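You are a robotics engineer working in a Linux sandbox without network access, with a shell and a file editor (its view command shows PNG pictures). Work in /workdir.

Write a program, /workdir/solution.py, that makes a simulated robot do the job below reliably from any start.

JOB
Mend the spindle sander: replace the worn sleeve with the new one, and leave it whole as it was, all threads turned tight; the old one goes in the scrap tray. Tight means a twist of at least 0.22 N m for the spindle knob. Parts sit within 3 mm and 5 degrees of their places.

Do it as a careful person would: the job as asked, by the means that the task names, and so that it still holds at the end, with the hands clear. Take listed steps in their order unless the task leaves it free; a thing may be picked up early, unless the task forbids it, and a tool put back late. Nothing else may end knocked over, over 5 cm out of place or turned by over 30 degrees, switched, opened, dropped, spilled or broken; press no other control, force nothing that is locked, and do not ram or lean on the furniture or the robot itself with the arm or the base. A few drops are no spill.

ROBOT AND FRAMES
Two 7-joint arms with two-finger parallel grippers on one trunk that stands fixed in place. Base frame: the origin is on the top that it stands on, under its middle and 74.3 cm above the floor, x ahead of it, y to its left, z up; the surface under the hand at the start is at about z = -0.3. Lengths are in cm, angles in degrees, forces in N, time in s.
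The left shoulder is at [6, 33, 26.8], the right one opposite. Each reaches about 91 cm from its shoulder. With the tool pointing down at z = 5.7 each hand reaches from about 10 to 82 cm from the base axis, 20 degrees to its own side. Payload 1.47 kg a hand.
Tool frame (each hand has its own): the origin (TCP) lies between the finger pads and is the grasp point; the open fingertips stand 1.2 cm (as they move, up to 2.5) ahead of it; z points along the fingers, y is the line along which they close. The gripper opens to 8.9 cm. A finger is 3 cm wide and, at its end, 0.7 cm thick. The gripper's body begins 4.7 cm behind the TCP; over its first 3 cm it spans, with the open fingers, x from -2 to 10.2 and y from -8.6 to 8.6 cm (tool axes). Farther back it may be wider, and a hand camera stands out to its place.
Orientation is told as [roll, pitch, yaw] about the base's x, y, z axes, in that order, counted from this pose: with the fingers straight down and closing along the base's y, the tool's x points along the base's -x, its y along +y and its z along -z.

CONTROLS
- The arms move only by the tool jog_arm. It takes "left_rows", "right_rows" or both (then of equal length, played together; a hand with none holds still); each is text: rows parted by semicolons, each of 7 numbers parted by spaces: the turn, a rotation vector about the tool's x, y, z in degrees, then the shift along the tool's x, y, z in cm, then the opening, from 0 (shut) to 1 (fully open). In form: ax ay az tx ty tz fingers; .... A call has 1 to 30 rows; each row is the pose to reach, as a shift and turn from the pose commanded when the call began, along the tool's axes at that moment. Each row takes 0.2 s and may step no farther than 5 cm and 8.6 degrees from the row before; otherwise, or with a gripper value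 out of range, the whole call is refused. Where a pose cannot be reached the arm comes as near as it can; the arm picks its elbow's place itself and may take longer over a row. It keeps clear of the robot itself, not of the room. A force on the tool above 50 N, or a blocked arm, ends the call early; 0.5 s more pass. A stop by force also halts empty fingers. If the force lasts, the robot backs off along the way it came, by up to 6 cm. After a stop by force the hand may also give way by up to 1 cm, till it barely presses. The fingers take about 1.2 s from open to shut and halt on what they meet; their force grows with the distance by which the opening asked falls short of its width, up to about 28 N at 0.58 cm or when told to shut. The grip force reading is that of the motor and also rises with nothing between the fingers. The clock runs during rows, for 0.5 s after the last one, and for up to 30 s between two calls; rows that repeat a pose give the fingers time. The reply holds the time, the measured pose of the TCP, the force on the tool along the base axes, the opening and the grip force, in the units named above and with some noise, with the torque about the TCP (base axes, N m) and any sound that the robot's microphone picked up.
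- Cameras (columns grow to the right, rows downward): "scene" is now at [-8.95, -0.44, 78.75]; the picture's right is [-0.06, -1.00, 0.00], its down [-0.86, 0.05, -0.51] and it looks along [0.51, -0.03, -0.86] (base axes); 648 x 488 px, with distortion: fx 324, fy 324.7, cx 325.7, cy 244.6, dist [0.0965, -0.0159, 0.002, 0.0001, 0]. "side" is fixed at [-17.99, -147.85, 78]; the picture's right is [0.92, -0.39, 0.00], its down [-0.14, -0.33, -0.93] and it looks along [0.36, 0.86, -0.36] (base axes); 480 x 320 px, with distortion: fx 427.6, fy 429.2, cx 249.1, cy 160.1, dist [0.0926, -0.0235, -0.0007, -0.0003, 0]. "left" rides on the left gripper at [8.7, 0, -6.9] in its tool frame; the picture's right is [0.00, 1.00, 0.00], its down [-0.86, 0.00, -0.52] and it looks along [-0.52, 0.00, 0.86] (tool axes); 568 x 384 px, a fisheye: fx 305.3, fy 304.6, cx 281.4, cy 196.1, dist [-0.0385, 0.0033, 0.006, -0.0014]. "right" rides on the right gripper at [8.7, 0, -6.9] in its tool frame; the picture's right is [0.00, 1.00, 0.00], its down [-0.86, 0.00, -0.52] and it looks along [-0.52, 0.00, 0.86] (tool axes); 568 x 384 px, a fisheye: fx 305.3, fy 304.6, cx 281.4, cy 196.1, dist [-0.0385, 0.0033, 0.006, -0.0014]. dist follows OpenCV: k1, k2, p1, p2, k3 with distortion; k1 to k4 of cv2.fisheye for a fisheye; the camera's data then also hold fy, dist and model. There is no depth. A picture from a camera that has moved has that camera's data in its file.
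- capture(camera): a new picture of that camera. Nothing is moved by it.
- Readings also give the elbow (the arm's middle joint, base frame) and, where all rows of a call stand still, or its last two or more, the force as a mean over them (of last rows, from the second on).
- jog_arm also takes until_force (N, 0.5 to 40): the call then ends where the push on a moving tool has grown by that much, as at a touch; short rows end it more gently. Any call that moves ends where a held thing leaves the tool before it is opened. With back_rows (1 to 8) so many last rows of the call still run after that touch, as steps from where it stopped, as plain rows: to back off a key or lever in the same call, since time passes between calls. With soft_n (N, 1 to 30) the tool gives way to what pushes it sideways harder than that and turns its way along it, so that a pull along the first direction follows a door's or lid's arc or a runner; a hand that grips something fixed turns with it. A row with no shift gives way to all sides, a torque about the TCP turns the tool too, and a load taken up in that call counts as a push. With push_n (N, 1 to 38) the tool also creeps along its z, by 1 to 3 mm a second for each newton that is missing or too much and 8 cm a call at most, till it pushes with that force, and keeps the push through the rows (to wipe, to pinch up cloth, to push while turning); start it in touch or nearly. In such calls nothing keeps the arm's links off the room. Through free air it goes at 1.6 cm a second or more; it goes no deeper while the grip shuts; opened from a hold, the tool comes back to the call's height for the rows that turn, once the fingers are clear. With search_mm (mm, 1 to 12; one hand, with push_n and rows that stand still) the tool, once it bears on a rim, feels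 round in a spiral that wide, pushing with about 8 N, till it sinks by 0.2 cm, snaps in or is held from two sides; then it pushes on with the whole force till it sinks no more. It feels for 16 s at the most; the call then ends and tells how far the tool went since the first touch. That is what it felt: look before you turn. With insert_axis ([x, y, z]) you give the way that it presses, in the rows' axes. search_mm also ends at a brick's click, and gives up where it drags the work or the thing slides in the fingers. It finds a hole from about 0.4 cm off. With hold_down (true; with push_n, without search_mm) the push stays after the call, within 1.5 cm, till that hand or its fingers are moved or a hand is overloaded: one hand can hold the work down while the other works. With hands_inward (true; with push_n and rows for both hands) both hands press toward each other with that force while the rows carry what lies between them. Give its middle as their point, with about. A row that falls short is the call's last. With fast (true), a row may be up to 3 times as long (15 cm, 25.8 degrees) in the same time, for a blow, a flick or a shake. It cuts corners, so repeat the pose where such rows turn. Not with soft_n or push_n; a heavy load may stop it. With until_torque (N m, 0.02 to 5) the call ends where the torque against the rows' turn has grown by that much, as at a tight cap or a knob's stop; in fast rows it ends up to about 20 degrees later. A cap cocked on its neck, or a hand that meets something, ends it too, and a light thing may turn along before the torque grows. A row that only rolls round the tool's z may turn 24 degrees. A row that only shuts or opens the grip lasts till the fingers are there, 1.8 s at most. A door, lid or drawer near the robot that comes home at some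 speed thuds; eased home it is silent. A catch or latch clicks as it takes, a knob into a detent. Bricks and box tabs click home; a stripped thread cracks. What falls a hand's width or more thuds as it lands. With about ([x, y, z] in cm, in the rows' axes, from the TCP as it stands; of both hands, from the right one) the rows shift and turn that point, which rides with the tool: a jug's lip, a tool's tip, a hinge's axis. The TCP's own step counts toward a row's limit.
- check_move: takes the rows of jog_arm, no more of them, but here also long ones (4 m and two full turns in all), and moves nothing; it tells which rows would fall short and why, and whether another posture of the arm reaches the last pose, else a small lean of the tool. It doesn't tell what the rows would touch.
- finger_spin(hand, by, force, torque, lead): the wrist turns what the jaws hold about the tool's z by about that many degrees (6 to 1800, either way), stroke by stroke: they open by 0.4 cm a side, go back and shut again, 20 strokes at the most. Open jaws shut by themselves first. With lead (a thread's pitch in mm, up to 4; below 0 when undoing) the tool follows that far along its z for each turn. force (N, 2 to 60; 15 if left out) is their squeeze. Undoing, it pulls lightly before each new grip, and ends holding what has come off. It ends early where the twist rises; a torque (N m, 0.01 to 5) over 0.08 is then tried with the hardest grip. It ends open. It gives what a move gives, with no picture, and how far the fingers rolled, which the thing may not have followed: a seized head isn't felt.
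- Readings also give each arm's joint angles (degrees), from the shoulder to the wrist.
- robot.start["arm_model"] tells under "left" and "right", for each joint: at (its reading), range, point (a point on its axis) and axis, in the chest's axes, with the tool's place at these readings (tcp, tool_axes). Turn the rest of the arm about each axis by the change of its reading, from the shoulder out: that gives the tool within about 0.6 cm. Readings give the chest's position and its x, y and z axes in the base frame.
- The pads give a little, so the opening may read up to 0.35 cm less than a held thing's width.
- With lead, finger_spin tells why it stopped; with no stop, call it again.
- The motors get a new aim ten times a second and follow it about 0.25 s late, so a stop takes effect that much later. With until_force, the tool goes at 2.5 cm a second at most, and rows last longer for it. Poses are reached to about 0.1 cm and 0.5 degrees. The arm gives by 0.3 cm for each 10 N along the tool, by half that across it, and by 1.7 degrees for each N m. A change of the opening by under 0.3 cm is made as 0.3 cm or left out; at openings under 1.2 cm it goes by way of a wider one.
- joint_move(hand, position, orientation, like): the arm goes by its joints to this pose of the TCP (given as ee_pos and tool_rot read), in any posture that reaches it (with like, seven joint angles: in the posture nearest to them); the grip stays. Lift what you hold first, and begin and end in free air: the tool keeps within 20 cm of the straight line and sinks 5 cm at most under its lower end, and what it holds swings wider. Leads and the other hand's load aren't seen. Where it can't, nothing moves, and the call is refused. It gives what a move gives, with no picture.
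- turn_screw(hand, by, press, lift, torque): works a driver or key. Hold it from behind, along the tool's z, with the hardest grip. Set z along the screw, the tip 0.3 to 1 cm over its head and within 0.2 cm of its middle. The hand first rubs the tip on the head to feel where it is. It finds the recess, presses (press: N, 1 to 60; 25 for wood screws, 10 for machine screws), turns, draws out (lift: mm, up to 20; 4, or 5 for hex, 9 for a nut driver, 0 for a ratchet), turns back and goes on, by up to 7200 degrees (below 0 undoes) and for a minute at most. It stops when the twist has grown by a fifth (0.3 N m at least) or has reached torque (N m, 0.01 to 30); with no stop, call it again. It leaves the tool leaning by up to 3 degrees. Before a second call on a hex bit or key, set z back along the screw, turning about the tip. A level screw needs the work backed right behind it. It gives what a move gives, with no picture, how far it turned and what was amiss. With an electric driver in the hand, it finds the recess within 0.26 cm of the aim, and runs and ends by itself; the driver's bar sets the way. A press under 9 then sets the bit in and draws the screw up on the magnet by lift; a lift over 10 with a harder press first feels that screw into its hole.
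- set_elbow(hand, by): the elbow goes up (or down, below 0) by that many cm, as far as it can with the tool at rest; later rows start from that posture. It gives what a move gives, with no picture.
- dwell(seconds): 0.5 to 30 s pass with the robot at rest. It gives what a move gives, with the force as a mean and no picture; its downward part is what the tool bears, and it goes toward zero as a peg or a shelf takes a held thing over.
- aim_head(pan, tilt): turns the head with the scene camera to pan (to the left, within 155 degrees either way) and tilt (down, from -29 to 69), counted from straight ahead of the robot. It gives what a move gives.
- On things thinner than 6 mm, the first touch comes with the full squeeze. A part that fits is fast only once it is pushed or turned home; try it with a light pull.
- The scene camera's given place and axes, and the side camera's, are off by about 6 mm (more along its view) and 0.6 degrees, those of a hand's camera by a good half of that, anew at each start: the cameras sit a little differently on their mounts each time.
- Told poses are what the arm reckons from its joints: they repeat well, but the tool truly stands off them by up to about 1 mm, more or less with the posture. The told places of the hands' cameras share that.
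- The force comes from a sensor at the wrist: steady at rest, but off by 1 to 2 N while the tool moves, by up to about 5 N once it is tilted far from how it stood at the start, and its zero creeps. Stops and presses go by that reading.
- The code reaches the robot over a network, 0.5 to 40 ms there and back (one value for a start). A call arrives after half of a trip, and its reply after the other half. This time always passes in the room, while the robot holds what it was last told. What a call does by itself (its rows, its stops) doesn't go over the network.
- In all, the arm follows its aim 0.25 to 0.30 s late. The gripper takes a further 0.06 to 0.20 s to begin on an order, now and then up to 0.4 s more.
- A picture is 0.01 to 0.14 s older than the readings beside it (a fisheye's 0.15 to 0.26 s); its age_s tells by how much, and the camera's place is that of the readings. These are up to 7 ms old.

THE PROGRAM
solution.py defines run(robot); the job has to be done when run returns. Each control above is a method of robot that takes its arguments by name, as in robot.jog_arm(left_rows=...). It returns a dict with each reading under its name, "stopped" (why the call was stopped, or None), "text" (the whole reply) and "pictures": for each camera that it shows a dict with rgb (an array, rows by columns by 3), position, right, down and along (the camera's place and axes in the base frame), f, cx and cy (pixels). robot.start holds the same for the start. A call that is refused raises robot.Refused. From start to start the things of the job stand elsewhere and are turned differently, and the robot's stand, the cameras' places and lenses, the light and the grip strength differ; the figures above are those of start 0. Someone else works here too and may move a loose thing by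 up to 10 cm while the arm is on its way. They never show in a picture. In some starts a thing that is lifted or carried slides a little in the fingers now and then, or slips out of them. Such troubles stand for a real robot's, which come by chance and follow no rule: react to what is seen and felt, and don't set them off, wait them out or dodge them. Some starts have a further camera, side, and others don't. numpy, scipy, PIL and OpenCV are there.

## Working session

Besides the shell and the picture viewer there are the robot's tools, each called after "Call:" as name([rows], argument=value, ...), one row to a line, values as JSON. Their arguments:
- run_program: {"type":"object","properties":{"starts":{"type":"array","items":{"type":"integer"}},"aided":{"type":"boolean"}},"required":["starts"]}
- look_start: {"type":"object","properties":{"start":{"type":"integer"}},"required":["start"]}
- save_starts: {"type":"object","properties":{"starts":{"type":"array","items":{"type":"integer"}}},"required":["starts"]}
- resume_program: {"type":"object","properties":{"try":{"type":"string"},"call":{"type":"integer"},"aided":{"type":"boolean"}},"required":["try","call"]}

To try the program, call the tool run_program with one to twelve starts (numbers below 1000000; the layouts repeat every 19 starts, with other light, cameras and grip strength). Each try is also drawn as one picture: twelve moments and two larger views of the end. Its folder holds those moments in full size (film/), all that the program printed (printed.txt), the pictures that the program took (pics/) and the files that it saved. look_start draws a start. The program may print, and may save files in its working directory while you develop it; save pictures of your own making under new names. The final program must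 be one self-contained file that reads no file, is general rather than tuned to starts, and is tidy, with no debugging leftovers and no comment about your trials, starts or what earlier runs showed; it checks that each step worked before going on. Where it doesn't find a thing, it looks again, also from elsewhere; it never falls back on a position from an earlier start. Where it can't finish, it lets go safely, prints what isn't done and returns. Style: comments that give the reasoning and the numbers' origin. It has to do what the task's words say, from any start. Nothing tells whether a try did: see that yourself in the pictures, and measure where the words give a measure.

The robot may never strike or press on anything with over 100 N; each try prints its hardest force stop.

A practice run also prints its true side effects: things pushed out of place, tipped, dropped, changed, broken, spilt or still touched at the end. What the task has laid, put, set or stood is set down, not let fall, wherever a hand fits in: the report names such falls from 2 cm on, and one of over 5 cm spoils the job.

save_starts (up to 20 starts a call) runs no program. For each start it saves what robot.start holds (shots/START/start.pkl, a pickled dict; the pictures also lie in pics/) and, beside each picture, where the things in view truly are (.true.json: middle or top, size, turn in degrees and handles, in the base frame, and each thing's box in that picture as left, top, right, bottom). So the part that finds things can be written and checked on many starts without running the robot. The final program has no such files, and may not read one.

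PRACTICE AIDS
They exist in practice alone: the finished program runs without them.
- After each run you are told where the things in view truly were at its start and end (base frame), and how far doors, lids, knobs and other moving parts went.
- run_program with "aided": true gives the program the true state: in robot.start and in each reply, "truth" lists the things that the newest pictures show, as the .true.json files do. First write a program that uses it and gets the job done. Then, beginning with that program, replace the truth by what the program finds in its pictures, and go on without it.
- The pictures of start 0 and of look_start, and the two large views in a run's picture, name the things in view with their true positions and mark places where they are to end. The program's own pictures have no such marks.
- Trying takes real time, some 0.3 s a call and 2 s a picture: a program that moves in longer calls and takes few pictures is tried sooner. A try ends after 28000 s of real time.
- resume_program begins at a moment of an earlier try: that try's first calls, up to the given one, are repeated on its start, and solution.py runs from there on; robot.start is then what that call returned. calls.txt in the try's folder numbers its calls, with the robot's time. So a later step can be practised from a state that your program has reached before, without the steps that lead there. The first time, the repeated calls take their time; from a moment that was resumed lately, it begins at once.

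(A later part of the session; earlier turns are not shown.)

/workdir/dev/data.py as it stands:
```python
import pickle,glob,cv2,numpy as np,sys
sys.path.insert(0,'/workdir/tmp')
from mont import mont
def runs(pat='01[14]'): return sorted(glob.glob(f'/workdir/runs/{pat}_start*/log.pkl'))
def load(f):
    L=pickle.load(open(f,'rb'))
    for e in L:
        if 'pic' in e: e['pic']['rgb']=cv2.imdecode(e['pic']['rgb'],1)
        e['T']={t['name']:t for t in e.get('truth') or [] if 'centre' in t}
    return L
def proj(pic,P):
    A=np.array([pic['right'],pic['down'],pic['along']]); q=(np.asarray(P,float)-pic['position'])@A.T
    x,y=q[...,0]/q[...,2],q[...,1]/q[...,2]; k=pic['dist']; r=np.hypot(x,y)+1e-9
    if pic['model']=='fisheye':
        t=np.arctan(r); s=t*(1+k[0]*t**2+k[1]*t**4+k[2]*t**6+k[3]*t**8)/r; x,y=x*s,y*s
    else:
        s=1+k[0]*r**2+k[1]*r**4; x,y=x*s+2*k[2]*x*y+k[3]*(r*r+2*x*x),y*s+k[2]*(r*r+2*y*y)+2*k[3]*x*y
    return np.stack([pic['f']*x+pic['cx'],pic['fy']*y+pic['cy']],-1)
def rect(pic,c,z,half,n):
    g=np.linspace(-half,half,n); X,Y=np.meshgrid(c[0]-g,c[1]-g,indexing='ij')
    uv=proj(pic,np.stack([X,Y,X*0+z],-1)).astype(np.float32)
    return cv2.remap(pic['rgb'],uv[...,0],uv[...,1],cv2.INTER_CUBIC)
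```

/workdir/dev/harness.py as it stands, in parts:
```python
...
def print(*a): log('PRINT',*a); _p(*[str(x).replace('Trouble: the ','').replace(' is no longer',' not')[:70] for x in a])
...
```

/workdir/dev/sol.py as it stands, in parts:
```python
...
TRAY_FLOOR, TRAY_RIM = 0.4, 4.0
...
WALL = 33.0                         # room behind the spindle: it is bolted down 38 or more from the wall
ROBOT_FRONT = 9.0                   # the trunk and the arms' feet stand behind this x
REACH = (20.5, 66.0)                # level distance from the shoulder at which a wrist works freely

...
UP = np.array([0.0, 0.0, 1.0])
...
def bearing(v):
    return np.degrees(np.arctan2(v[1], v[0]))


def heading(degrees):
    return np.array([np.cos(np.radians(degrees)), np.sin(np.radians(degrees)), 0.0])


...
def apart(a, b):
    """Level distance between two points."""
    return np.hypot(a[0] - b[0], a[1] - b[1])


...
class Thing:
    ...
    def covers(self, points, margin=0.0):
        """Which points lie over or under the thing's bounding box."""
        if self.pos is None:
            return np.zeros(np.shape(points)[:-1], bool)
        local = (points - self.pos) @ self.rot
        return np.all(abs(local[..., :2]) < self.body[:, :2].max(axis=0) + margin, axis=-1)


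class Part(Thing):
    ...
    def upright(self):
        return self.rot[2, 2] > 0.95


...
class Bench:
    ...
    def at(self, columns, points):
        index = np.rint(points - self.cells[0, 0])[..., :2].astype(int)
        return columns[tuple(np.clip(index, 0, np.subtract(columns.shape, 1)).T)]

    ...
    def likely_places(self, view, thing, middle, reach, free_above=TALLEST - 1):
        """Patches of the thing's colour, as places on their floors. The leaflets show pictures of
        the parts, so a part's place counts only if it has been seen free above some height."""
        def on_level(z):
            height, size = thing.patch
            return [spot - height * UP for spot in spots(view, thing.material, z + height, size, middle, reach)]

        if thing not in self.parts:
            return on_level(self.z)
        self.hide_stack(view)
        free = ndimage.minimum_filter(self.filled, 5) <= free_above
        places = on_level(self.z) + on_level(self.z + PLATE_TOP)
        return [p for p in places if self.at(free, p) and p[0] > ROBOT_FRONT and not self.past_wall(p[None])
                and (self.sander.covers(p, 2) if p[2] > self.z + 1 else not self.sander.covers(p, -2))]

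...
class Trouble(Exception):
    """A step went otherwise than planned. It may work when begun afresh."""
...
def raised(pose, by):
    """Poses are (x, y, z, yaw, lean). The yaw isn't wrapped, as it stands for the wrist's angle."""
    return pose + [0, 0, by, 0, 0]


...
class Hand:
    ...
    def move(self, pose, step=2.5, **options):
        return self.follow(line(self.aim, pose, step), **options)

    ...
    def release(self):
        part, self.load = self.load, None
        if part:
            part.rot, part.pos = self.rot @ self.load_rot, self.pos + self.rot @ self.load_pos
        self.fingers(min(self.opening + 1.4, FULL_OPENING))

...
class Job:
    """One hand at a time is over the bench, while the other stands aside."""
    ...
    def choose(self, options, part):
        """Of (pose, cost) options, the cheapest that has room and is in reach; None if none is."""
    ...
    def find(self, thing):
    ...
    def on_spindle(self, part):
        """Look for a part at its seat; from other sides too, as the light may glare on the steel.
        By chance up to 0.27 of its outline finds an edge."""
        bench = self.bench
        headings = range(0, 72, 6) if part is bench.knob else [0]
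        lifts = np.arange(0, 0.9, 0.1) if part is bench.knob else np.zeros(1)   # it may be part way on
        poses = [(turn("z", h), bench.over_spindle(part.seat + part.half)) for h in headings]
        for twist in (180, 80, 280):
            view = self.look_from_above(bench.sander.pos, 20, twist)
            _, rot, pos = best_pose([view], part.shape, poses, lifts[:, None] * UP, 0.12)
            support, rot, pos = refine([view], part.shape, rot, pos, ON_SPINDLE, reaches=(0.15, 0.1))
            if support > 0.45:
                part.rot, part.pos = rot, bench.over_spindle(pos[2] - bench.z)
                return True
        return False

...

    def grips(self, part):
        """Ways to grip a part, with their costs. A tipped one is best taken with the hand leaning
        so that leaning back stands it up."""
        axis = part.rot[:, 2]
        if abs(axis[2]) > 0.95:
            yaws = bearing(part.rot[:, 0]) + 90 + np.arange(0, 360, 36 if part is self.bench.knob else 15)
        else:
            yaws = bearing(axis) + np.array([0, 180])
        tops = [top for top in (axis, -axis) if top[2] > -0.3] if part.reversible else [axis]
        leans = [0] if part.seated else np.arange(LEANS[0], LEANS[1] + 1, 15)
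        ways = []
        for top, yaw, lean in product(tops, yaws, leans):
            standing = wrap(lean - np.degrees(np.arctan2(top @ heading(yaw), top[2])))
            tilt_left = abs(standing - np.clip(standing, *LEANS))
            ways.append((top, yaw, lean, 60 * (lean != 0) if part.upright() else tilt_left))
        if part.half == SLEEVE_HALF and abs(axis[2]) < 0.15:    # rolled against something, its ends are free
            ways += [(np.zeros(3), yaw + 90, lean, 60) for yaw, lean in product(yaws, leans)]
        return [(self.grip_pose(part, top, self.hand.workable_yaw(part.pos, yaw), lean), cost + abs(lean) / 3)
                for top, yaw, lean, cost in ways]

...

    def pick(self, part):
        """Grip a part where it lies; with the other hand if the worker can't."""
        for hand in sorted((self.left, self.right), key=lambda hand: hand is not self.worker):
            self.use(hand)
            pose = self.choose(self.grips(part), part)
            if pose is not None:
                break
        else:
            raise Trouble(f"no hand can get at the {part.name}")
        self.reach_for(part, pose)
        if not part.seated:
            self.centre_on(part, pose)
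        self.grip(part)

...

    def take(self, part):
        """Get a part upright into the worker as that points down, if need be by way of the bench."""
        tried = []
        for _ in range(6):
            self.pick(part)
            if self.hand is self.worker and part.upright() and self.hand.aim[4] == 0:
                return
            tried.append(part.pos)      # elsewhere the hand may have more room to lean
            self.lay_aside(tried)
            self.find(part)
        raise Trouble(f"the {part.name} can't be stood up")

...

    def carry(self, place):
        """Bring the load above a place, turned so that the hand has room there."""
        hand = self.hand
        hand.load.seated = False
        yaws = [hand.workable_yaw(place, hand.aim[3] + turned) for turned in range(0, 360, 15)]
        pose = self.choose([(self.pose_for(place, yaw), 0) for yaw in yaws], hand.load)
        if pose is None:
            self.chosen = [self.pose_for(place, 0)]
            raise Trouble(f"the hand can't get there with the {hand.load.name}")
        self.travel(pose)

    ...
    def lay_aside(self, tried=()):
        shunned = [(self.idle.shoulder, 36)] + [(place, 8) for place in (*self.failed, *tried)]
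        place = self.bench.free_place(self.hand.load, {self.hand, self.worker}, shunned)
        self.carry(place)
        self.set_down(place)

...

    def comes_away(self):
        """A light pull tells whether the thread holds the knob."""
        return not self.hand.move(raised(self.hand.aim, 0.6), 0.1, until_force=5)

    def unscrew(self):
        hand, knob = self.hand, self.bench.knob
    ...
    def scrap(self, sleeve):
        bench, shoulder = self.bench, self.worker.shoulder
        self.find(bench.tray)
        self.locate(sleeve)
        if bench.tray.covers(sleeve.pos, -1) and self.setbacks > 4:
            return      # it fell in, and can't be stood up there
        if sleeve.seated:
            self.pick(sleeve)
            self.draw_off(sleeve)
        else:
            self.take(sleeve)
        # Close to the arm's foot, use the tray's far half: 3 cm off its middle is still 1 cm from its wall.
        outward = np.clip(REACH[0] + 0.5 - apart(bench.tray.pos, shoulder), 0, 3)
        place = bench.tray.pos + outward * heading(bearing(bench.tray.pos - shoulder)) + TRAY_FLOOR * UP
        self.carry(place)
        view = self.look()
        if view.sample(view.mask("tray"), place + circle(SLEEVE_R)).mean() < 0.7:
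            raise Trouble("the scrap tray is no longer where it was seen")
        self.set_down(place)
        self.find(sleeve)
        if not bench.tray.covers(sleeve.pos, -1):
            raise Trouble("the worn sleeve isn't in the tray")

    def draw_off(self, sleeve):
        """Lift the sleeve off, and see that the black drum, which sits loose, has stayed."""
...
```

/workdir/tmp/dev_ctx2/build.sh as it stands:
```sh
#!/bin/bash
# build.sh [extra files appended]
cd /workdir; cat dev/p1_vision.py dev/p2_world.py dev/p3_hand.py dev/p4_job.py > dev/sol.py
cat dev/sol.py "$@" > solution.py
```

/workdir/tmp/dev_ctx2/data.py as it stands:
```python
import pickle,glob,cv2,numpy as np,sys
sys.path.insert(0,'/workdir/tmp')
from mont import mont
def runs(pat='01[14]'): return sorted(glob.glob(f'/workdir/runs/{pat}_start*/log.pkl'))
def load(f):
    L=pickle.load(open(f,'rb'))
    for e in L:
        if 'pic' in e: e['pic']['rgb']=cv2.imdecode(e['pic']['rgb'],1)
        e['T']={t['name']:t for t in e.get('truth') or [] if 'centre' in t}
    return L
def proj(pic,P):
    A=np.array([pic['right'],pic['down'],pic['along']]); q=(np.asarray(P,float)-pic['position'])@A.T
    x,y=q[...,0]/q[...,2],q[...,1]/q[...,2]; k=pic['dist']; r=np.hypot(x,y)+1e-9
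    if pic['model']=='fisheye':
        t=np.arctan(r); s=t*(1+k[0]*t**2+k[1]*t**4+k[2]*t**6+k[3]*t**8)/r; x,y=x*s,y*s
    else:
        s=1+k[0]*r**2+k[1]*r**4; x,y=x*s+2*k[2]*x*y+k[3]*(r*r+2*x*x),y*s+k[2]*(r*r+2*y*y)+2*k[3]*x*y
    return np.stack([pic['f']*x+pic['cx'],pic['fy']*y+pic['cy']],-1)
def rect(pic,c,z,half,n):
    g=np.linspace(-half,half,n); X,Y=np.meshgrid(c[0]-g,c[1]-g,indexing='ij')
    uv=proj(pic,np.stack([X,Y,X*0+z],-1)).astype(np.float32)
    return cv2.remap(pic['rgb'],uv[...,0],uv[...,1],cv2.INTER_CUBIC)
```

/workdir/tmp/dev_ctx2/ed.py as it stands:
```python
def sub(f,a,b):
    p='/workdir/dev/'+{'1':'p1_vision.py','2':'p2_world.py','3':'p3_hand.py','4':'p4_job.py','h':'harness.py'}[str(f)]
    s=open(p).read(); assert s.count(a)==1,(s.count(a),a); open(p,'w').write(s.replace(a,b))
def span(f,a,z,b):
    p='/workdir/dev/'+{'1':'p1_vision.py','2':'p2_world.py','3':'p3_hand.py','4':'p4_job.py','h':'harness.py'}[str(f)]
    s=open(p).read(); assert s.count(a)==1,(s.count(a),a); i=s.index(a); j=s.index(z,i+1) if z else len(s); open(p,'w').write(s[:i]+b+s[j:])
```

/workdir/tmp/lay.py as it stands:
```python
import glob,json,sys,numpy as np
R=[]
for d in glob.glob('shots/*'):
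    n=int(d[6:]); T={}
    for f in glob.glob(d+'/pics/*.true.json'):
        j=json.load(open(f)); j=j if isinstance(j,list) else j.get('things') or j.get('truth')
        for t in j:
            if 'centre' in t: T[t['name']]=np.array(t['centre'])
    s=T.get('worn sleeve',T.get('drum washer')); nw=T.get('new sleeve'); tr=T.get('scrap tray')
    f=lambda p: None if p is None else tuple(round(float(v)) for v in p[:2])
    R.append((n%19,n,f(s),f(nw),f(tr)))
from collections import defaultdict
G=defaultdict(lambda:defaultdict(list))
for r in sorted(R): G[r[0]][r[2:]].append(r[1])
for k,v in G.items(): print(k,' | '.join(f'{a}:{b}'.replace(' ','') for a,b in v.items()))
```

Call:
save_starts(starts=[57,59,60,61,62,63,64,65,66,67,68,70,71,72,74,50,88,107,900001,900002])

```text
shots/57: start.pkl, pics/000_scene.true.json, pics/000_right.true.json, pics/000_left.true.json, pics/000_side.true.json
shots/59: start.pkl, pics/000_scene.true.json, pics/000_right.true.json, pics/000_left.true.json, pics/000_side.true.json
shots/60: start.pkl, pics/000_scene.true.json, pics/000_right.true.json, pics/000_left.true.json, pics/000_side.true.json
shots/61: start.pkl, pics/000_scene.true.json, pics/000_right.true.json, pics/000_left.true.json, pics/000_side.true.json
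shots/62: start.pkl, pics/000_scene.true.json, pics/000_right.true.json, pics/000_left.true.json, pics/000_side.true.json
shots/63: start.pkl, pics/000_scene.true.json, pics/000_right.true.json, pics/000_left.true.json, pics/000_side.true.json
shots/64: start.pkl, pics/000_scene.true.json, pics/000_right.true.json, pics/000_left.true.json, pics/000_side.true.json
shots/65: start.pkl, pics/000_scene.true.json, pics/000_right.true.json, pics/000_left.true.json, pics/000_side.true.json
shots/66: start.pkl, pics/000_scene.true.json, pics/000_right.true.json, pics/000_left.true.json, pics/000_side.true.json
shots/67: start.pkl, pics/000_scene.true.json, pics/000_right.true.json, pics/000_left.true.json, pics/000_side.true.json
shots/68: start.pkl, pics/000_scene.true.json, pics/000_right.true.json, pics/000_left.true.json, pics/000_side.true.json
shots/70: start.pkl, pics/000_scene.true.json, pics/000_right.true.json, pics/000_left.true.json, pics/000_side.true.json
shots/71: start.pkl, pics/000_scene.true.json, pics/000_right.true.json, pics/000_left.true.json, pics/000_side.true.json
shots/72: start.pkl, pics/000_scene.true.json, pics/000_right.true.json, pics/000_left.true.json, pics/000_side.true.json
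shots/74: start.pkl, pics/000_scene.true.json, pics/000_right.true.json, pics/000_left.true.json, pics/000_side.true.json
shots/50: start.pkl, pics/000_scene.true.json, pics/000_right.true.json, pics/000_left.true.json, pics/000_side.true.json
shots/88: start.pkl, pics/000_scene.true.json, pics/000_right.true.json, pics/000_left.true.json, pics/000_side.true.json
shots/107: start.pkl, pics/000_scene.true.json, pics/000_right.true.json, pics/000_left.true.json, pics/000_side.true.json
shots/900001: start.pkl, pics/000_scene.true.json, pics/000_right.true.json, pics/000_left.true.json, pics/000_side.true.json
shots/900002: start.pkl, pics/000_scene.true.json, pics/000_right.true.json, pics/000_left.true.json, pics/000_side.true.json
```

```bash
cd /workdir; python tmp/lay.py | grep "|" | cut -c1-230; grep -n "passed its limit\|PRINT" runs/025_start1/log.txt runs/025_start5/log.txt | sed 's/ t=.* p=/ p=/; s/ o=.*limit at/ /; s/ (the readings.*//' | cut -c1-150 | head -14;  grep -B6 -m1 "passed its limit" runs/025_start1/log.txt | cut -c1-140
```

```text
1 ((22,4),(17,27),None):[1] | ((22,4),(17,27),(23,-18)):[6005]
6 ((28,10),(43,21),(28,-12)):[6,2001] | ((28,10),(43,21),None):[63]
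12 ((25,0),(17,20),(26,-22)):[12] | ((19,5),(12,25),(21,-17)):[50,88,107,1000] | ((19,5),(12,25),None):[20019]
runs/025_start1/log.txt:207:    186 jog l  p=[22.26, 4.02, 14.96] r=[0.1, 0.3, 27.8] f=[0.6, -2.2, -0.3] mz=-0.04  50 N
runs/025_start1/log.txt:208:PRINT Trouble: the left hand didn't get where it was sent. stopped in row 1 (left hand): the force on the tool passed its 
runs/025_start1/log.txt:499:    441 jog l  p=[22.32, 4.21, 15.97] r=[-0.3, -0.7, -90.2] f=[-2.6, 0.3, -0.8] mz=0.05  62 N
runs/025_start1/log.txt:500:PRINT Trouble: the left hand didn't get where it was sent. stopped in row 5 (left hand): the force on the tool passed its 
runs/025_start1/log.txt:502:    443 jog l  p=[22.36, 4.83, 16.25] r=[-0.9, -0.2, -91.3] f=[-4.9, 10.7, 6.4] mz=-0.03  69 N
runs/025_start1/log.txt:503:PRINT Trouble: the left hand didn't get where it was sent. stopped in row 6 (left hand): the force on the tool passed its 
runs/025_start1/log.txt:505:    445 jog l  p=[22.39, 4.81, 16.25] r=[-1.2, 0.3, -93.6] f=[-3.8, -0.3, 0.1] mz=0.03  60 N
runs/025_start1/log.txt:506:PRINT Trouble: the left hand didn't get where it was sent. stopped in row 6 (left hand): the force on the tool passed its 
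runs/025_start1/log.txt:508:    447 jog l  p=[22.41, 4.63, 16.25] r=[-2.2, 0.5, -95.9] f=[-4.4, -3.1, -1.3] mz=-0.02  76 N
runs/025_start1/log.txt:509:PRINT Trouble: the left hand didn't get where it was sent. stopped in row 6 (left hand): the force on the tool passed its 
runs/025_start1/log.txt:511:    449 jog l  p=[24.46, 6.69, 16.68] r=[-0.3, 0.0, -96.7] f=[11.4, 9.9, 1.9] mz=0.1  63 N
runs/025_start1/log.txt:512:PRINT Trouble: the knob is no longer in the fingers
runs/025_start1/log.txt:517:    451 jog l  p=[24.42, 7.14, 16.45] r=[-0.4, 1.4, -95.3] f=[5.6, 15.9, 1.3] mz=-0.13  61 N
runs/025_start1/log.txt:518:PRINT Trouble: the left hand didn't get where it was sent. stopped in row 3 (left hand): the force on the tool passed its 
    182 jog l  t=299.7 p=[21.98, 4.17, 14.91] r=[0.5, -0.4, -114.8] f=[-0.5, -0.1, 0.0] mz=0.01 o=5.13 g=0.0 q3,7=37,110  
    183 jog l  t=301.1 p=[22.04, 4.23, 15.01] r=[0.3, -0.4, -114.9] f=[-1.1, 0.4, 0.4] mz=0.02 o=3.69 g=27.8 q3,7=37,110  
  grip knob sup=([], 0) in=[-0.01, 0.16, 1.59]
    184 jog l {'push_n': 3, 'until_torque': 0.15} t=305.6 p=[22.26, 4.03, 14.94] r=[0.0, 0.3, 32.3] f=[1.1, -1.0, -0.1] mz=-0.07 o=3.69 g=28
  run_down True foot=12.73
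    185 jog l  t=306.4 p=[22.26, 4.02, 14.93] r=[0.0, 0.3, 28.7] f=[0.1, -1.5, -0.4] mz=0.15 o=3.69 g=27.9 q3,7=2,-92  
    186 jog l  t=307.2 p=[22.26, 4.02, 14.96] r=[0.1, 0.3, 27.8] f=[0.6, -2.2, -0.3] mz=-0.04 o=3.69 g=27.9 q3,7=2,-92 stopped in row 1 (lef
```

```bash
cd /workdir; awk '/^put_on new/{f=1} /^put_on wash/{f=0} f' runs/035_start69/log.txt | grep "sight\|examine\|choose\|check \|grip" | cut -c1-130; python - <<'E'
import sys; sys.path.insert(0,'dev')
from tv import *
ims=[cv2.imread(f) for f in sorted(glob.glob('runs/035_start69/film/*.png'))[7:10]]; print(ims[0].shape)
E
```

```text
  sight new sleeve True match=([0.66], 1) pos=[12.0, 24.6, 3.37] tilt=0.0 
  choose left [12.1, 24.1, 6.4, 105.1, -30.0]
  grip new sleeve sup=([0.74], 1) in=[1.0, -0.01, 2.94]
  choose left [32.1, 33.4, 6.4, 105.1, -29.9]
  sight new sleeve True match=([0.64], 1) pos=[31.99, 34.07, 3.37] tilt=0.0 
  choose left [32.0, 34.1, 6.6, 179.9, 0.0]
  grip new sleeve sup=([0.95], 1) in=[-0.02, 0.08, 3.21]
  choose left [19.4, 5.0, 20.4, 134.9, 0.0]
(400, 640, 3)
```

View /workdir/runs/035_start69/film.png

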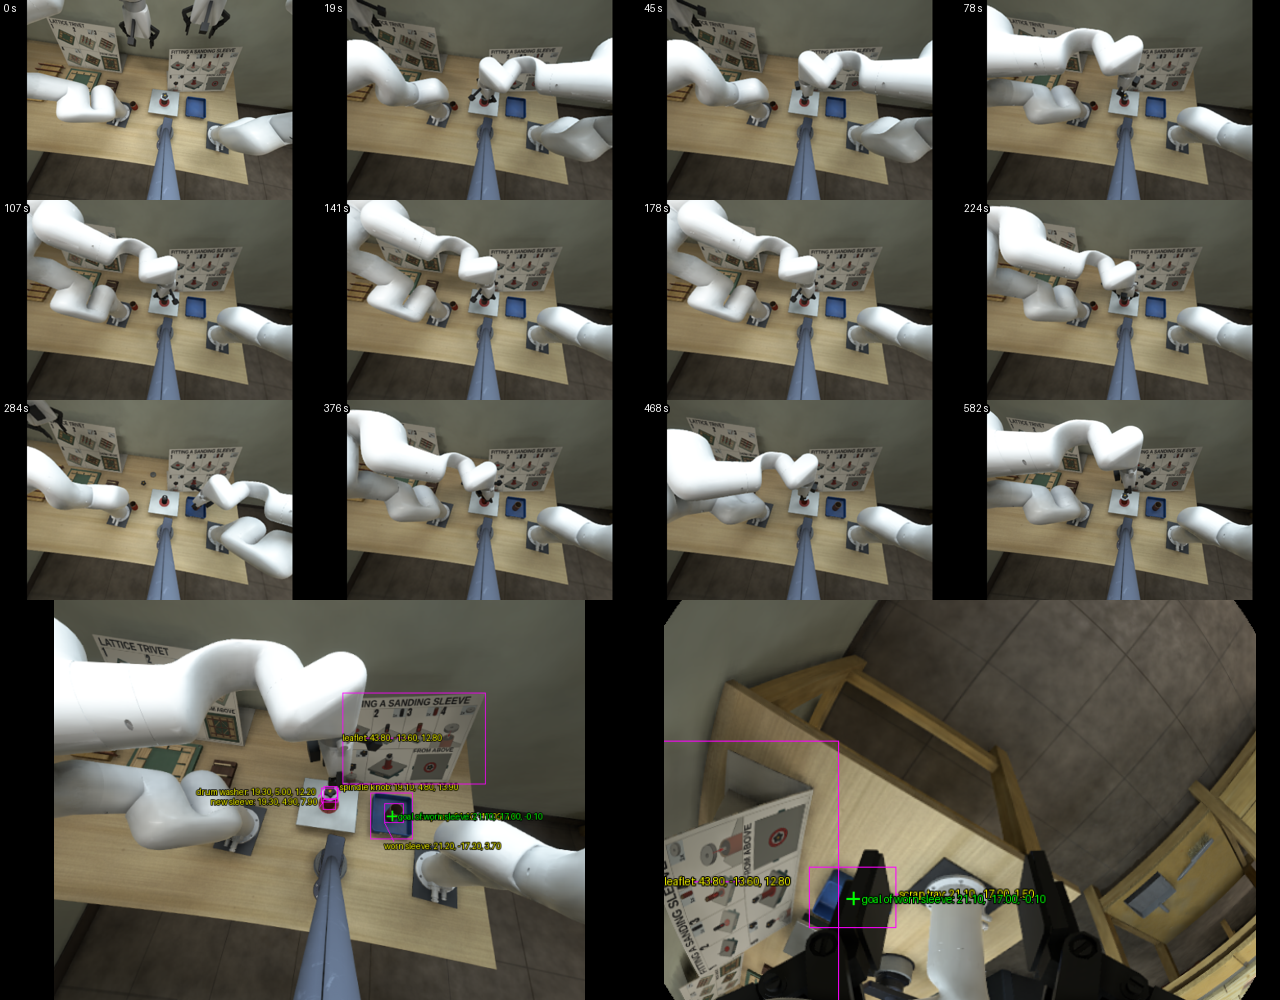

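```bash
cd /workdir/dev; cp sol.py ../tmp/sol_035.py; python - <<'E'
from ed import *
sub(1,'''ROBOT_FRONT = 9.0                   # the trunk and the arms' feet stand behind this x
''','')
sub(2,'self.at(free, p) and p[0] > ROBOT_FRONT and not','self.at(free, p) and p[0] > 0 and not')
sub(4,'''    def grips(self, part):
        """Ways to grip a part, with their costs. A tipped one is best taken with the hand leaning
        so that leaning back stands it up."""''','''    def grips(self, part, wanted_lean):
        """Ways to grip a part, with their costs. An upright one is best taken with the lean that
        is wanted, a tipped one with the hand leaning so that leaning back stands it up."""''')
sub(4,'leans = [0] if part.seated else','leans = [wanted_lean] if part.seated else')
sub(4,'60 * (lean != 0) if part.upright()','60 * (lean != wanted_lean) if part.upright()')
sub(4,'def pick(self, part):','def pick(self, part, lean=0):')
sub(4,'self.choose(self.grips(part), part)','self.choose(self.grips(part, lean), part)')
sub(4,'''    def take(self, part):
        """Get a part upright into the worker as that points down, if need be by way of the bench."""''','''    def take(self, part, lean=0):
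        """Get a part upright into the worker as that has this lean, if need be by way of the bench."""''')
sub(4,'''            self.pick(part)
            if self.hand is self.worker and part.upright() and self.hand.aim[4] == 0:''','''            self.pick(part, lean)
            if self.hand is self.worker and part.upright() and self.hand.aim[4] == lean:''')
sub(4,'''        bench, shoulder = self.bench, self.worker.shoulder
        self.find(bench.tray)''','''        bench = self.bench
        self.find(bench.tray)''')
span(4,'''        if sleeve.seated:
            self.pick(sleeve)''','        self.carry(place)','''        # If the tray is close to the arm's foot, the wrist stays farther out and the fingers lean in.
        lean = -15 if apart(bench.tray.pos, self.worker.shoulder) < REACH[0] + 0.5 else 0
        if sleeve.seated:
            self.pick(sleeve, lean)
            self.draw_off(sleeve)
        else:
            self.take(sleeve, lean)
        place = bench.tray.pos + TRAY_FLOOR * UP
''')
sub(4,'''    def comes_away(self):
        """A light pull tells whether the thread holds the knob."""
        return not self.hand.move(raised(self.hand.aim, 0.6), 0.1, until_force=5)

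''','')
sub(4,'''    def carry(self, place):
        """Bring the load above a place, turned so that the hand has room there."""
        hand = self.hand
        hand.load.seated = False
''','''    def comes_away(self, force=5):
        """A light pull tells whether something holds the load."""
        return not self.hand.move(raised(self.hand.aim, 0.6), 0.1, until_force=force)

    def carry(self, place):
        """Bring the load above a place, turned so that the hand has room there."""
        hand, part = self.hand, self.hand.load
        part.seated = False
        if not self.comes_away(10):
            hand.release()
            raise Trouble(f"the {part.name} is stuck")
''')
sub(4,'''for yaw in yaws], hand.load)''','''for yaw in yaws], part)''')
sub(4,'''can't get there with the {hand.load.name}")''','''can't get there with the {part.name}")''')
E
cat > x3.py <<'E'
# test: pretend the tray stands 3.5 cm nearer to the right foot
_carry=Job.carry; _sd=Job.set_down
def _near(s,p):
    return p-3.5*heading(bearing(p-s.hand.shoulder)) if s.hand.load is s.bench.worn and s.bench.tray.covers(p) else p
Job.carry=lambda s,p:_carry(s,_near(s,p)); Job.set_down=lambda s,p:_sd(s,_near(s,p))
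E
cd ..; dev/build.sh dev/harness.py dev/x3.py; python -c "import solution"
```

```text
(no output)
```

Call:
run_program(starts=[16,14,4], aided=true)

```text
start 16: the program ran to its end; ended at 535 s after 326 calls; force stops 0; side effects: none; picture: runs/038_start16/film.png
truly, at the start (base frame, cm): new sleeve middle [36.6, 5.0, 3.1], turned 69.0 degrees; drum washer middle [26.7, -7.3, 11.9], turned -93.0 degrees; spindle knob middle [26.7, -7.5, 13.6], turned -93.0 degrees; worn sleeve middle [26.7, -7.3, 7.7], turned -93.0 degrees; scrap tray top [25.7, -29.3, -0.3], turned -93.0 degrees; leaflet middle [46.2, -36.2, 12.5], turned -96.0 degrees; scrap tray middle [25.7, -29.3, 1.3], turned -93.0 degrees
truly, at the end (base frame, cm): new sleeve middle [26.8, -7.3, 7.6], turned 74.0 degrees; drum washer middle [26.7, -7.3, 11.9], turned -83.0 degrees; spindle knob middle [26.8, -7.2, 13.6], turned 46.0 degrees; worn sleeve middle [22.2, -30.0, 3.5], turned -89.0 degrees; scrap tray top [25.7, -29.3, -0.3], turned -93.0 degrees; scrap tray middle [25.7, -29.3, 1.3], turned -93.0 degrees; leaflet middle [46.2, -36.2, 12.5], turned -96.0 degrees
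The sander has its new sleeve and the knob is tight; the worn sleeve i

start 14: the program ran to its end; ended at 609 s after 373 calls; force stops 0; side effects: none; picture: runs/038_start14/film.png
truly, at the start (base frame, cm): new sleeve middle [20.8, 20.3, 2.9], turned -68.0 degrees; drum washer middle [24.0, -0.3, 11.7], turned -91.0 degrees; spindle knob middle [24.0, -0.4, 13.4], turned -91.0 degrees; worn sleeve middle [24.0, -0.3, 7.5], turned -91.0 degrees; scrap tray top [23.7, -22.3, -0.5], turned -91.0 degrees; leaflet middle [48.6, -24.0, 12.4], turned -100.0 degrees; scrap tray middle [23.7, -22.3, 1.1], turned -91.0 degrees
truly, at the end (base frame, cm): new sleeve middle [24.0, -0.2, 7.5], turned -104.0 degrees; drum washer middle [23.9, -0.3, 11.8], turned -68.0 degrees; spindle knob middle [23.8, -0.2, 13.5], turned 164.0 degrees; worn sleeve middle [20.7, -24.2, 3.3], turned -91.0 degrees; scrap tray top [23.8, -22.3, -0.5], turned -91.0 degrees; scrap tray middle [23.8, -22.3, 1.1], turned -91.0 degrees; leaflet middle [48.6, -24.0, 12.4], turned -100.0 degrees
washer not in the fingers
washer not in the fingers
washer not in the fingers
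The sander has its new sleeve and the knob is tight; the worn sleeve i

start 4: the program ran to its end; ended at 554 s after 331 calls; force stops 0; side effects: none; picture: runs/038_start4/film.png
truly, at the start (base frame, cm): new sleeve middle [40.3, 11.1, 3.4], turned 23.0 degrees; drum washer middle [25.8, 0.9, 12.2], turned -97.0 degrees; spindle knob middle [25.8, 0.8, 13.9], turned -97.0 degrees; worn sleeve middle [25.8, 0.9, 8.0], turned -97.0 degrees; scrap tray top [23.1, -20.9, 0.0], turned -97.0 degrees; leaflet middle [45.8, -28.0, 12.8], turned -100.0 degrees; pale diagonal middle [41.5, 40.8, 1.5], turned -97.0 degrees; scrap tray middle [23.1, -20.9, 1.6], turned -97.0 degrees; pale diagonal middle [37.0, 41.4, 1.5], turned -97.0 degrees
truly, at the end (base frame, cm): new sleeve middle [25.8, 0.9, 8.0], turned 9.0 degrees; drum washer middle [25.7, 0.9, 12.2], turned -107.0 degrees; spindle knob middle [25.9, 1.0, 13.9], turned 64.0 degrees; worn sleeve middle [20.3, -23.1, 3.8], turned -112.0 degrees; scrap tray top [23.1, -20.9, 0.0], turned -97.0 degrees; scrap tray middle [23.1, -20.9, 1.6], turned -97.0 degrees; leaflet middle [45.8, -28.0, 12.8], turned -100.0 degrees
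hand can't get there with the worn sleeve
The sander has its new sleeve and the knob is tight; the worn sleeve i
```

```bash
cd /workdir && ls runs | tail -8 && cat dev/build.sh && wc -l dev/p*.py && cat runs/038_start14/printed.txt | tail -20 && cat runs/038_start4/printed.txt | tail
```

```text
035_start58
035_start69
035_start73
035_start75
035_start77
038_start14
038_start16
038_start4
#!/bin/bash
# build.sh [extra files appended]
cd /workdir; cat dev/p1_vision.py dev/p2_world.py dev/p3_hand.py dev/p4_job.py > dev/sol.py
cat dev/sol.py "$@" > solution.py
  380 dev/p1_vision.py
  227 dev/p2_world.py
  219 dev/p3_hand.py
  610 dev/p4_job.py
 1436 total
washer not in the fingers
washer not in the fingers
washer not in the fingers
The sander has its new sleeve and the knob is tight; the worn sleeve i
hand can't get there with the worn sleeve
The sander has its new sleeve and the knob is tight; the worn sleeve i
```

```bash
cd /workdir && cat dev/p3_hand.py
```

```text
# --------------------------------------------------------------------------------------- hands

FULL_OPENING = 8.88
TOUCH = 2.5             # N; just over the 2 N by which the force reading is off while the tool moves
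LEANS = (-30.0, 45.0)   # the hand can lean so far at the bench: toward its camera, and away from it


class Trouble(Exception):
    """A step went otherwise than planned. It may work when begun afresh."""


def attitude(yaw, lean):
    """The tool's axes: fingers down, tipped about their closing line (the camera rises), turned."""
    return turn("z", yaw) @ turn("y", lean) @ np.diag([-1.0, 1.0, -1.0])


def raised(pose, by):
    """Poses are (x, y, z, yaw, lean). The yaw isn't wrapped, as it stands for the wrist's angle."""
    return pose + [0, 0, by, 0, 0]


def line(start, end, step):
    """Poses from after start to end, at most step and 7.5 degrees (of the 8.6 allowed) apart."""
    count = np.ceil(max(np.linalg.norm((end - start)[:3]) / step, np.linalg.norm((end - start)[3:]) / 7.5, 1))
    return np.linspace(start, end, int(count) + 1)[1:]


def placed(points, pose):
    return points @ attitude(*pose[3:]).T + pose[:3]


def fingertip(opening):
    """How far the fingertips stand ahead of the TCP: they swing out on an arc as they shut."""
    return np.interp(opening, [0, 3, 4.7, 6, 7.2, 8.9], [2.43, 2.38, 2.2, 2.0, 1.72, 1.2])


def hull(opening):
    """Points on the outside of fingers, links, body, camera and wrist, in the tool's axes."""
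    half, tip = opening / 2, fingertip(opening)
    profile = [(half + 0.7, tip), (half + 1.8, -0.8), (half + 3.2, -2.5), (8.6, -4.7), (4.0, -4.7)]
    fingers = [(x, side * y, z) for x in (-1.5, 0, 1.5) for side in (-1, 1) for y, z in profile]
    camera = [(x, y, -4.7) for x in (4, 6, 8, 10.2) for y in (-2, 0, 2)]
    return np.vstack([fingers, camera, solid(*[(circle(5.0, 12), z) for z in (-9, -14, -19, -24)])])


def open_for(part, pose):
    return min(part.width(pose[3]) + 1.5, FULL_OPENING)


class Hand:
    def __init__(self, robot, side):
        self.robot, self.side = robot, side
        self.sign = 1 if side == "left" else -1
        self.shoulder = np.add(robot.start["arm_model"][side]["point"][0], robot.start["chest position"])
        self.mount = np.zeros(6)                # correction of the camera's told pose
        self.spindle = None                     # where this arm finds the spindle
        self.load = None                        # the part in the fingers,
        self.load_rot = self.load_pos = None    # and its pose in the tool's axes
        self.read(robot.start)
        self.asked = self.opening
        self.aim = self.aim_rot = None          # the commanded pose, which rows count from
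        self.take_up_pose()

    def read(self, reply):
        def value(name):
            return np.array(reply[f"{self.side}_{name}"])

        self.pos, self.opening, self.moment = value("ee_pos"), float(value("opening")), value("moment")
        self.rot = turn("xyz", value("tool_rot")) @ attitude(0, 0)
        self.swing = value("joint angles")[2]                   # near 0 with the elbow up
        self.wrist = self.sign * value("joint angles")[6]       # rises with the yaw, within +-175

    def take_up_pose(self):
        """Go on from the measured pose, as the robot does after a stop."""
        wrist_yaw = bearing(self.pos - self.shoulder) + 180 + self.wrist
        yaw = wrist_yaw + wrap(bearing(self.rot[:, 1]) - 90 - wrist_yaw)
        lean = np.degrees(np.arcsin(self.rot[2, 0]))
        self.aim, self.aim_rot = np.array([*self.pos, yaw, lean if abs(lean) > 2 else 0]), self.rot

    def holds(self):
        """Empty fingers would have gone on to the opening asked."""
        return self.load is not None and self.opening > max(self.asked + 0.08, self.load.across - 0.7)

    def load_body(self):
        return self.load.body @ self.load_rot.T + self.load_pos

    def body(self, pose, opening):
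        """Points on the empty hand at a pose. The wrist's housing bulges by 13 cm, except outward."""
        ring = placed(circle(13.0, 16) - 27 * UP, pose)
        bulge = ring[apart(ring.T, self.shoulder) < apart(ring.mean(axis=0), self.shoulder) + 5]
        return np.vstack([placed(hull(opening), pose), bulge])

    def foot(self):
        """The middle of the load's lower end."""
        axis = self.rot @ self.load_rot[:, 2]
        return self.pos + self.rot @ self.load_pos - np.copysign(self.load.half, axis[2]) * axis

    def jog(self, rows, end, **options):
        """Play rows that lead to the pose end. True if a touch that was asked for stopped them."""
        text = ";".join(" ".join(f"{v:.4f}" for v in (*row, min(self.asked / FULL_OPENING, 1))) for row in rows)
        reply = self.robot.jog_arm(**{f"{self.side}_rows": text}, **options)
        self.read(reply)
        self.aim, self.aim_rot = np.array(end, float), attitude(*end[3:])
        stopped = reply["stopped"] or ""
        touched = stopped and "until_force" in options
        if touched or "push_n" in options:      # such moves are upright, and end at the height felt
            self.aim[2] = self.pos[2]
        strayed = (np.linalg.norm(self.pos - self.aim[:3]) > 0.8
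                   or Rotation.from_matrix(self.aim_rot.T @ self.rot).magnitude() > np.radians(4))
        cut_short = strayed or (stopped and not touched)
        if cut_short or "search_mm" in options:
            self.take_up_pose()
        if self.load and not self.holds():
            lost, self.load = self.load, None
            lost.pos, lost.seated = self.pos.copy(), False
            raise Trouble(f"the {lost.name} is no longer in the fingers")
        if cut_short and "push_n" not in options:
            raise Trouble(f"the {self.side} hand didn't get where it was sent. {stopped}")
        return bool(stopped)

    def rows(self, poses):
        """Rows from the commanded pose. Past half a turn the rotation vector has to keep growing."""
        rows = [np.zeros(6)]
        for pose in poses:
            short = Rotation.from_matrix(self.aim_rot.T @ attitude(*pose[3:])).as_rotvec(degrees=True)
            rotation = min(short, short - 360 * unit(short), key=lambda v: np.linalg.norm(v - rows[-1][:3]))
            rows.append(np.concatenate([rotation, (pose[:3] - self.aim[:3]) @ self.aim_rot]))
        return rows[1:]

    def follow(self, poses, **options):
        if not np.allclose(self.aim_rot, attitude(*self.aim[3:])):      # first straighten up after a stop
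            poses = np.vstack([self.aim, poses])
        for chunk in np.array_split(poses, np.ceil(len(poses) / 20)):
            if self.jog(self.rows(chunk), chunk[-1], **options):
                return True
        return False

    def move(self, pose, step=2.5, **options):
        return self.follow(line(self.aim, pose, step), **options)

    def lower(self, pose, step, force=TOUCH):
        """Go on to a pose until something is met; True if it was."""
        return self.move(pose, step, until_force=force)

    def arc(self, pose):
        """The level way to a pose round the shoulder, so that it stays within reach."""
        ends = [(apart(p, self.shoulder), bearing(p[:3] - self.shoulder), *p[3:]) for p in (self.aim, pose)]
        count = np.ceil(max(apart(pose, self.aim) / 2.5, np.linalg.norm(pose[3:] - self.aim[3:]) / 7.5, 1))
        return np.array([[*(self.shoulder + radius * heading(angle))[:2], self.aim[2], yaw, lean]
                         for radius, angle, yaw, lean in np.linspace(*ends, int(count) + 1)[1:]])

    def fingers(self, opening):
        self.asked = opening
        self.jog([[0] * 6], self.aim)

    def release(self):
        part, self.load = self.load, None
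        if part:
            part.rot, part.pos = self.rot @ self.load_rot, self.pos + self.rot @ self.load_pos
        self.fingers(min(self.opening + 1.4, FULL_OPENING))

    def spin(self, centre, degrees, step, lead=0.0, **options):
        """Turn about the upright through centre, clockwise from above, sinking by lead a turn."""
        angles = np.linspace(0, degrees, int(np.ceil(abs(degrees) / step)) + 1)[1:]
        about = (centre - self.aim[:3]) * [1, 1, 0] @ self.aim_rot
        end = self.aim + [0, 0, -lead * degrees / 360, -degrees, 0]
        end[:3] += self.aim_rot @ about - attitude(*end[3:]) @ about
        return self.jog([[0, 0, a, 0, 0, lead * a / 360] for a in angles], end, about=about.tolist(), **options)

    def wind_to(self, pose):
        """Turn the open hand back for a new stroke; a row that only rolls may turn 24 degrees."""
        degrees = self.aim[3] - pose[3]
        angles = np.linspace(0, degrees, int(abs(degrees) / 23) + 2)[1:]
        self.jog([[0, 0, a, 0, 0, 0] for a in angles], [*self.aim[:3], *pose[3:]])
        self.trim_aim()
        self.move(pose)

    def raise_elbow(self):
        self.read(self.robot.set_elbow(hand=self.side, by=30))
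        self.take_up_pose()

    def trim_aim(self):
        """Rows are relative, so the reckoned aim drifts. A free arm stands within 0.6 mm of the true one."""
        self.aim[:3] = self.pos + np.clip(self.aim[:3] - self.pos, -0.06, 0.06)

    def workable_yaw(self, pos, yaw):
        """The same yaw, give or take full turns, at which the wrist is nearest its middle at pos."""
        middle = bearing(pos - self.shoulder) + 180
        return middle + wrap(yaw - middle)

    def may_reach(self, pose):
        """A rough test. The wrist is 25 cm behind the TCP; its angle is known within 25 degrees.
        Fingers that point outward would line up with the forearm, and the elbow would swing down;
        beyond the other shoulder the arm would lie low across the bench."""
        wrist = placed(-25 * UP, pose)
        return (max(REACH[0], apart(pose, self.shoulder) - 4) < apart(wrist, self.shoulder) < REACH[1]
                and abs(pose[3] - bearing(wrist - self.shoulder) - 180) < 150 and self.sign * pose[1] > -30)

    def reaches(self, pose):
        """Ask the robot whether it can come down on a pose from above."""
        way = self.arc(pose)
        way[:, 2] = max(pose[2], KNOB_TOP + 8)
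        way = np.vstack([way[::-4][::-1], np.linspace(way[-1], pose, 4)[1:]])
        text = ";".join(" ".join(f"{v:.3f}" for v in (*row, 0.7)) for row in self.rows(way))
        return self.robot.check_move(**{f"{self.side}_rows": text})["text"].startswith("every row is in reach")

    def look(self):
        self.read(self.robot.dwell(seconds=0.5))    # the picture is up to 0.26 s older than its pose
        self.trim_aim()
        view = View(self.robot.capture(camera=self.side)["pictures"][self.side], self.mount)
        tip = fingertip(self.opening) + 0.1
        for side in (-1, 1):    # each finger, then its links, as (distance from the pad, z)
            for profile in ([(-0.1, tip), (0.9, tip), (-0.1, -2), (1.6, -2)],
                            [(0.3, -0.8), (1.8, -0.8), (0.3, -5), (5, -5)]):
                corners = [(x, side * (self.opening / 2 + y), z) for x in (-1.7, 1.7) for y, z in profile]
                view.hide(self.pos + corners @ self.rot.T)
        return view
```

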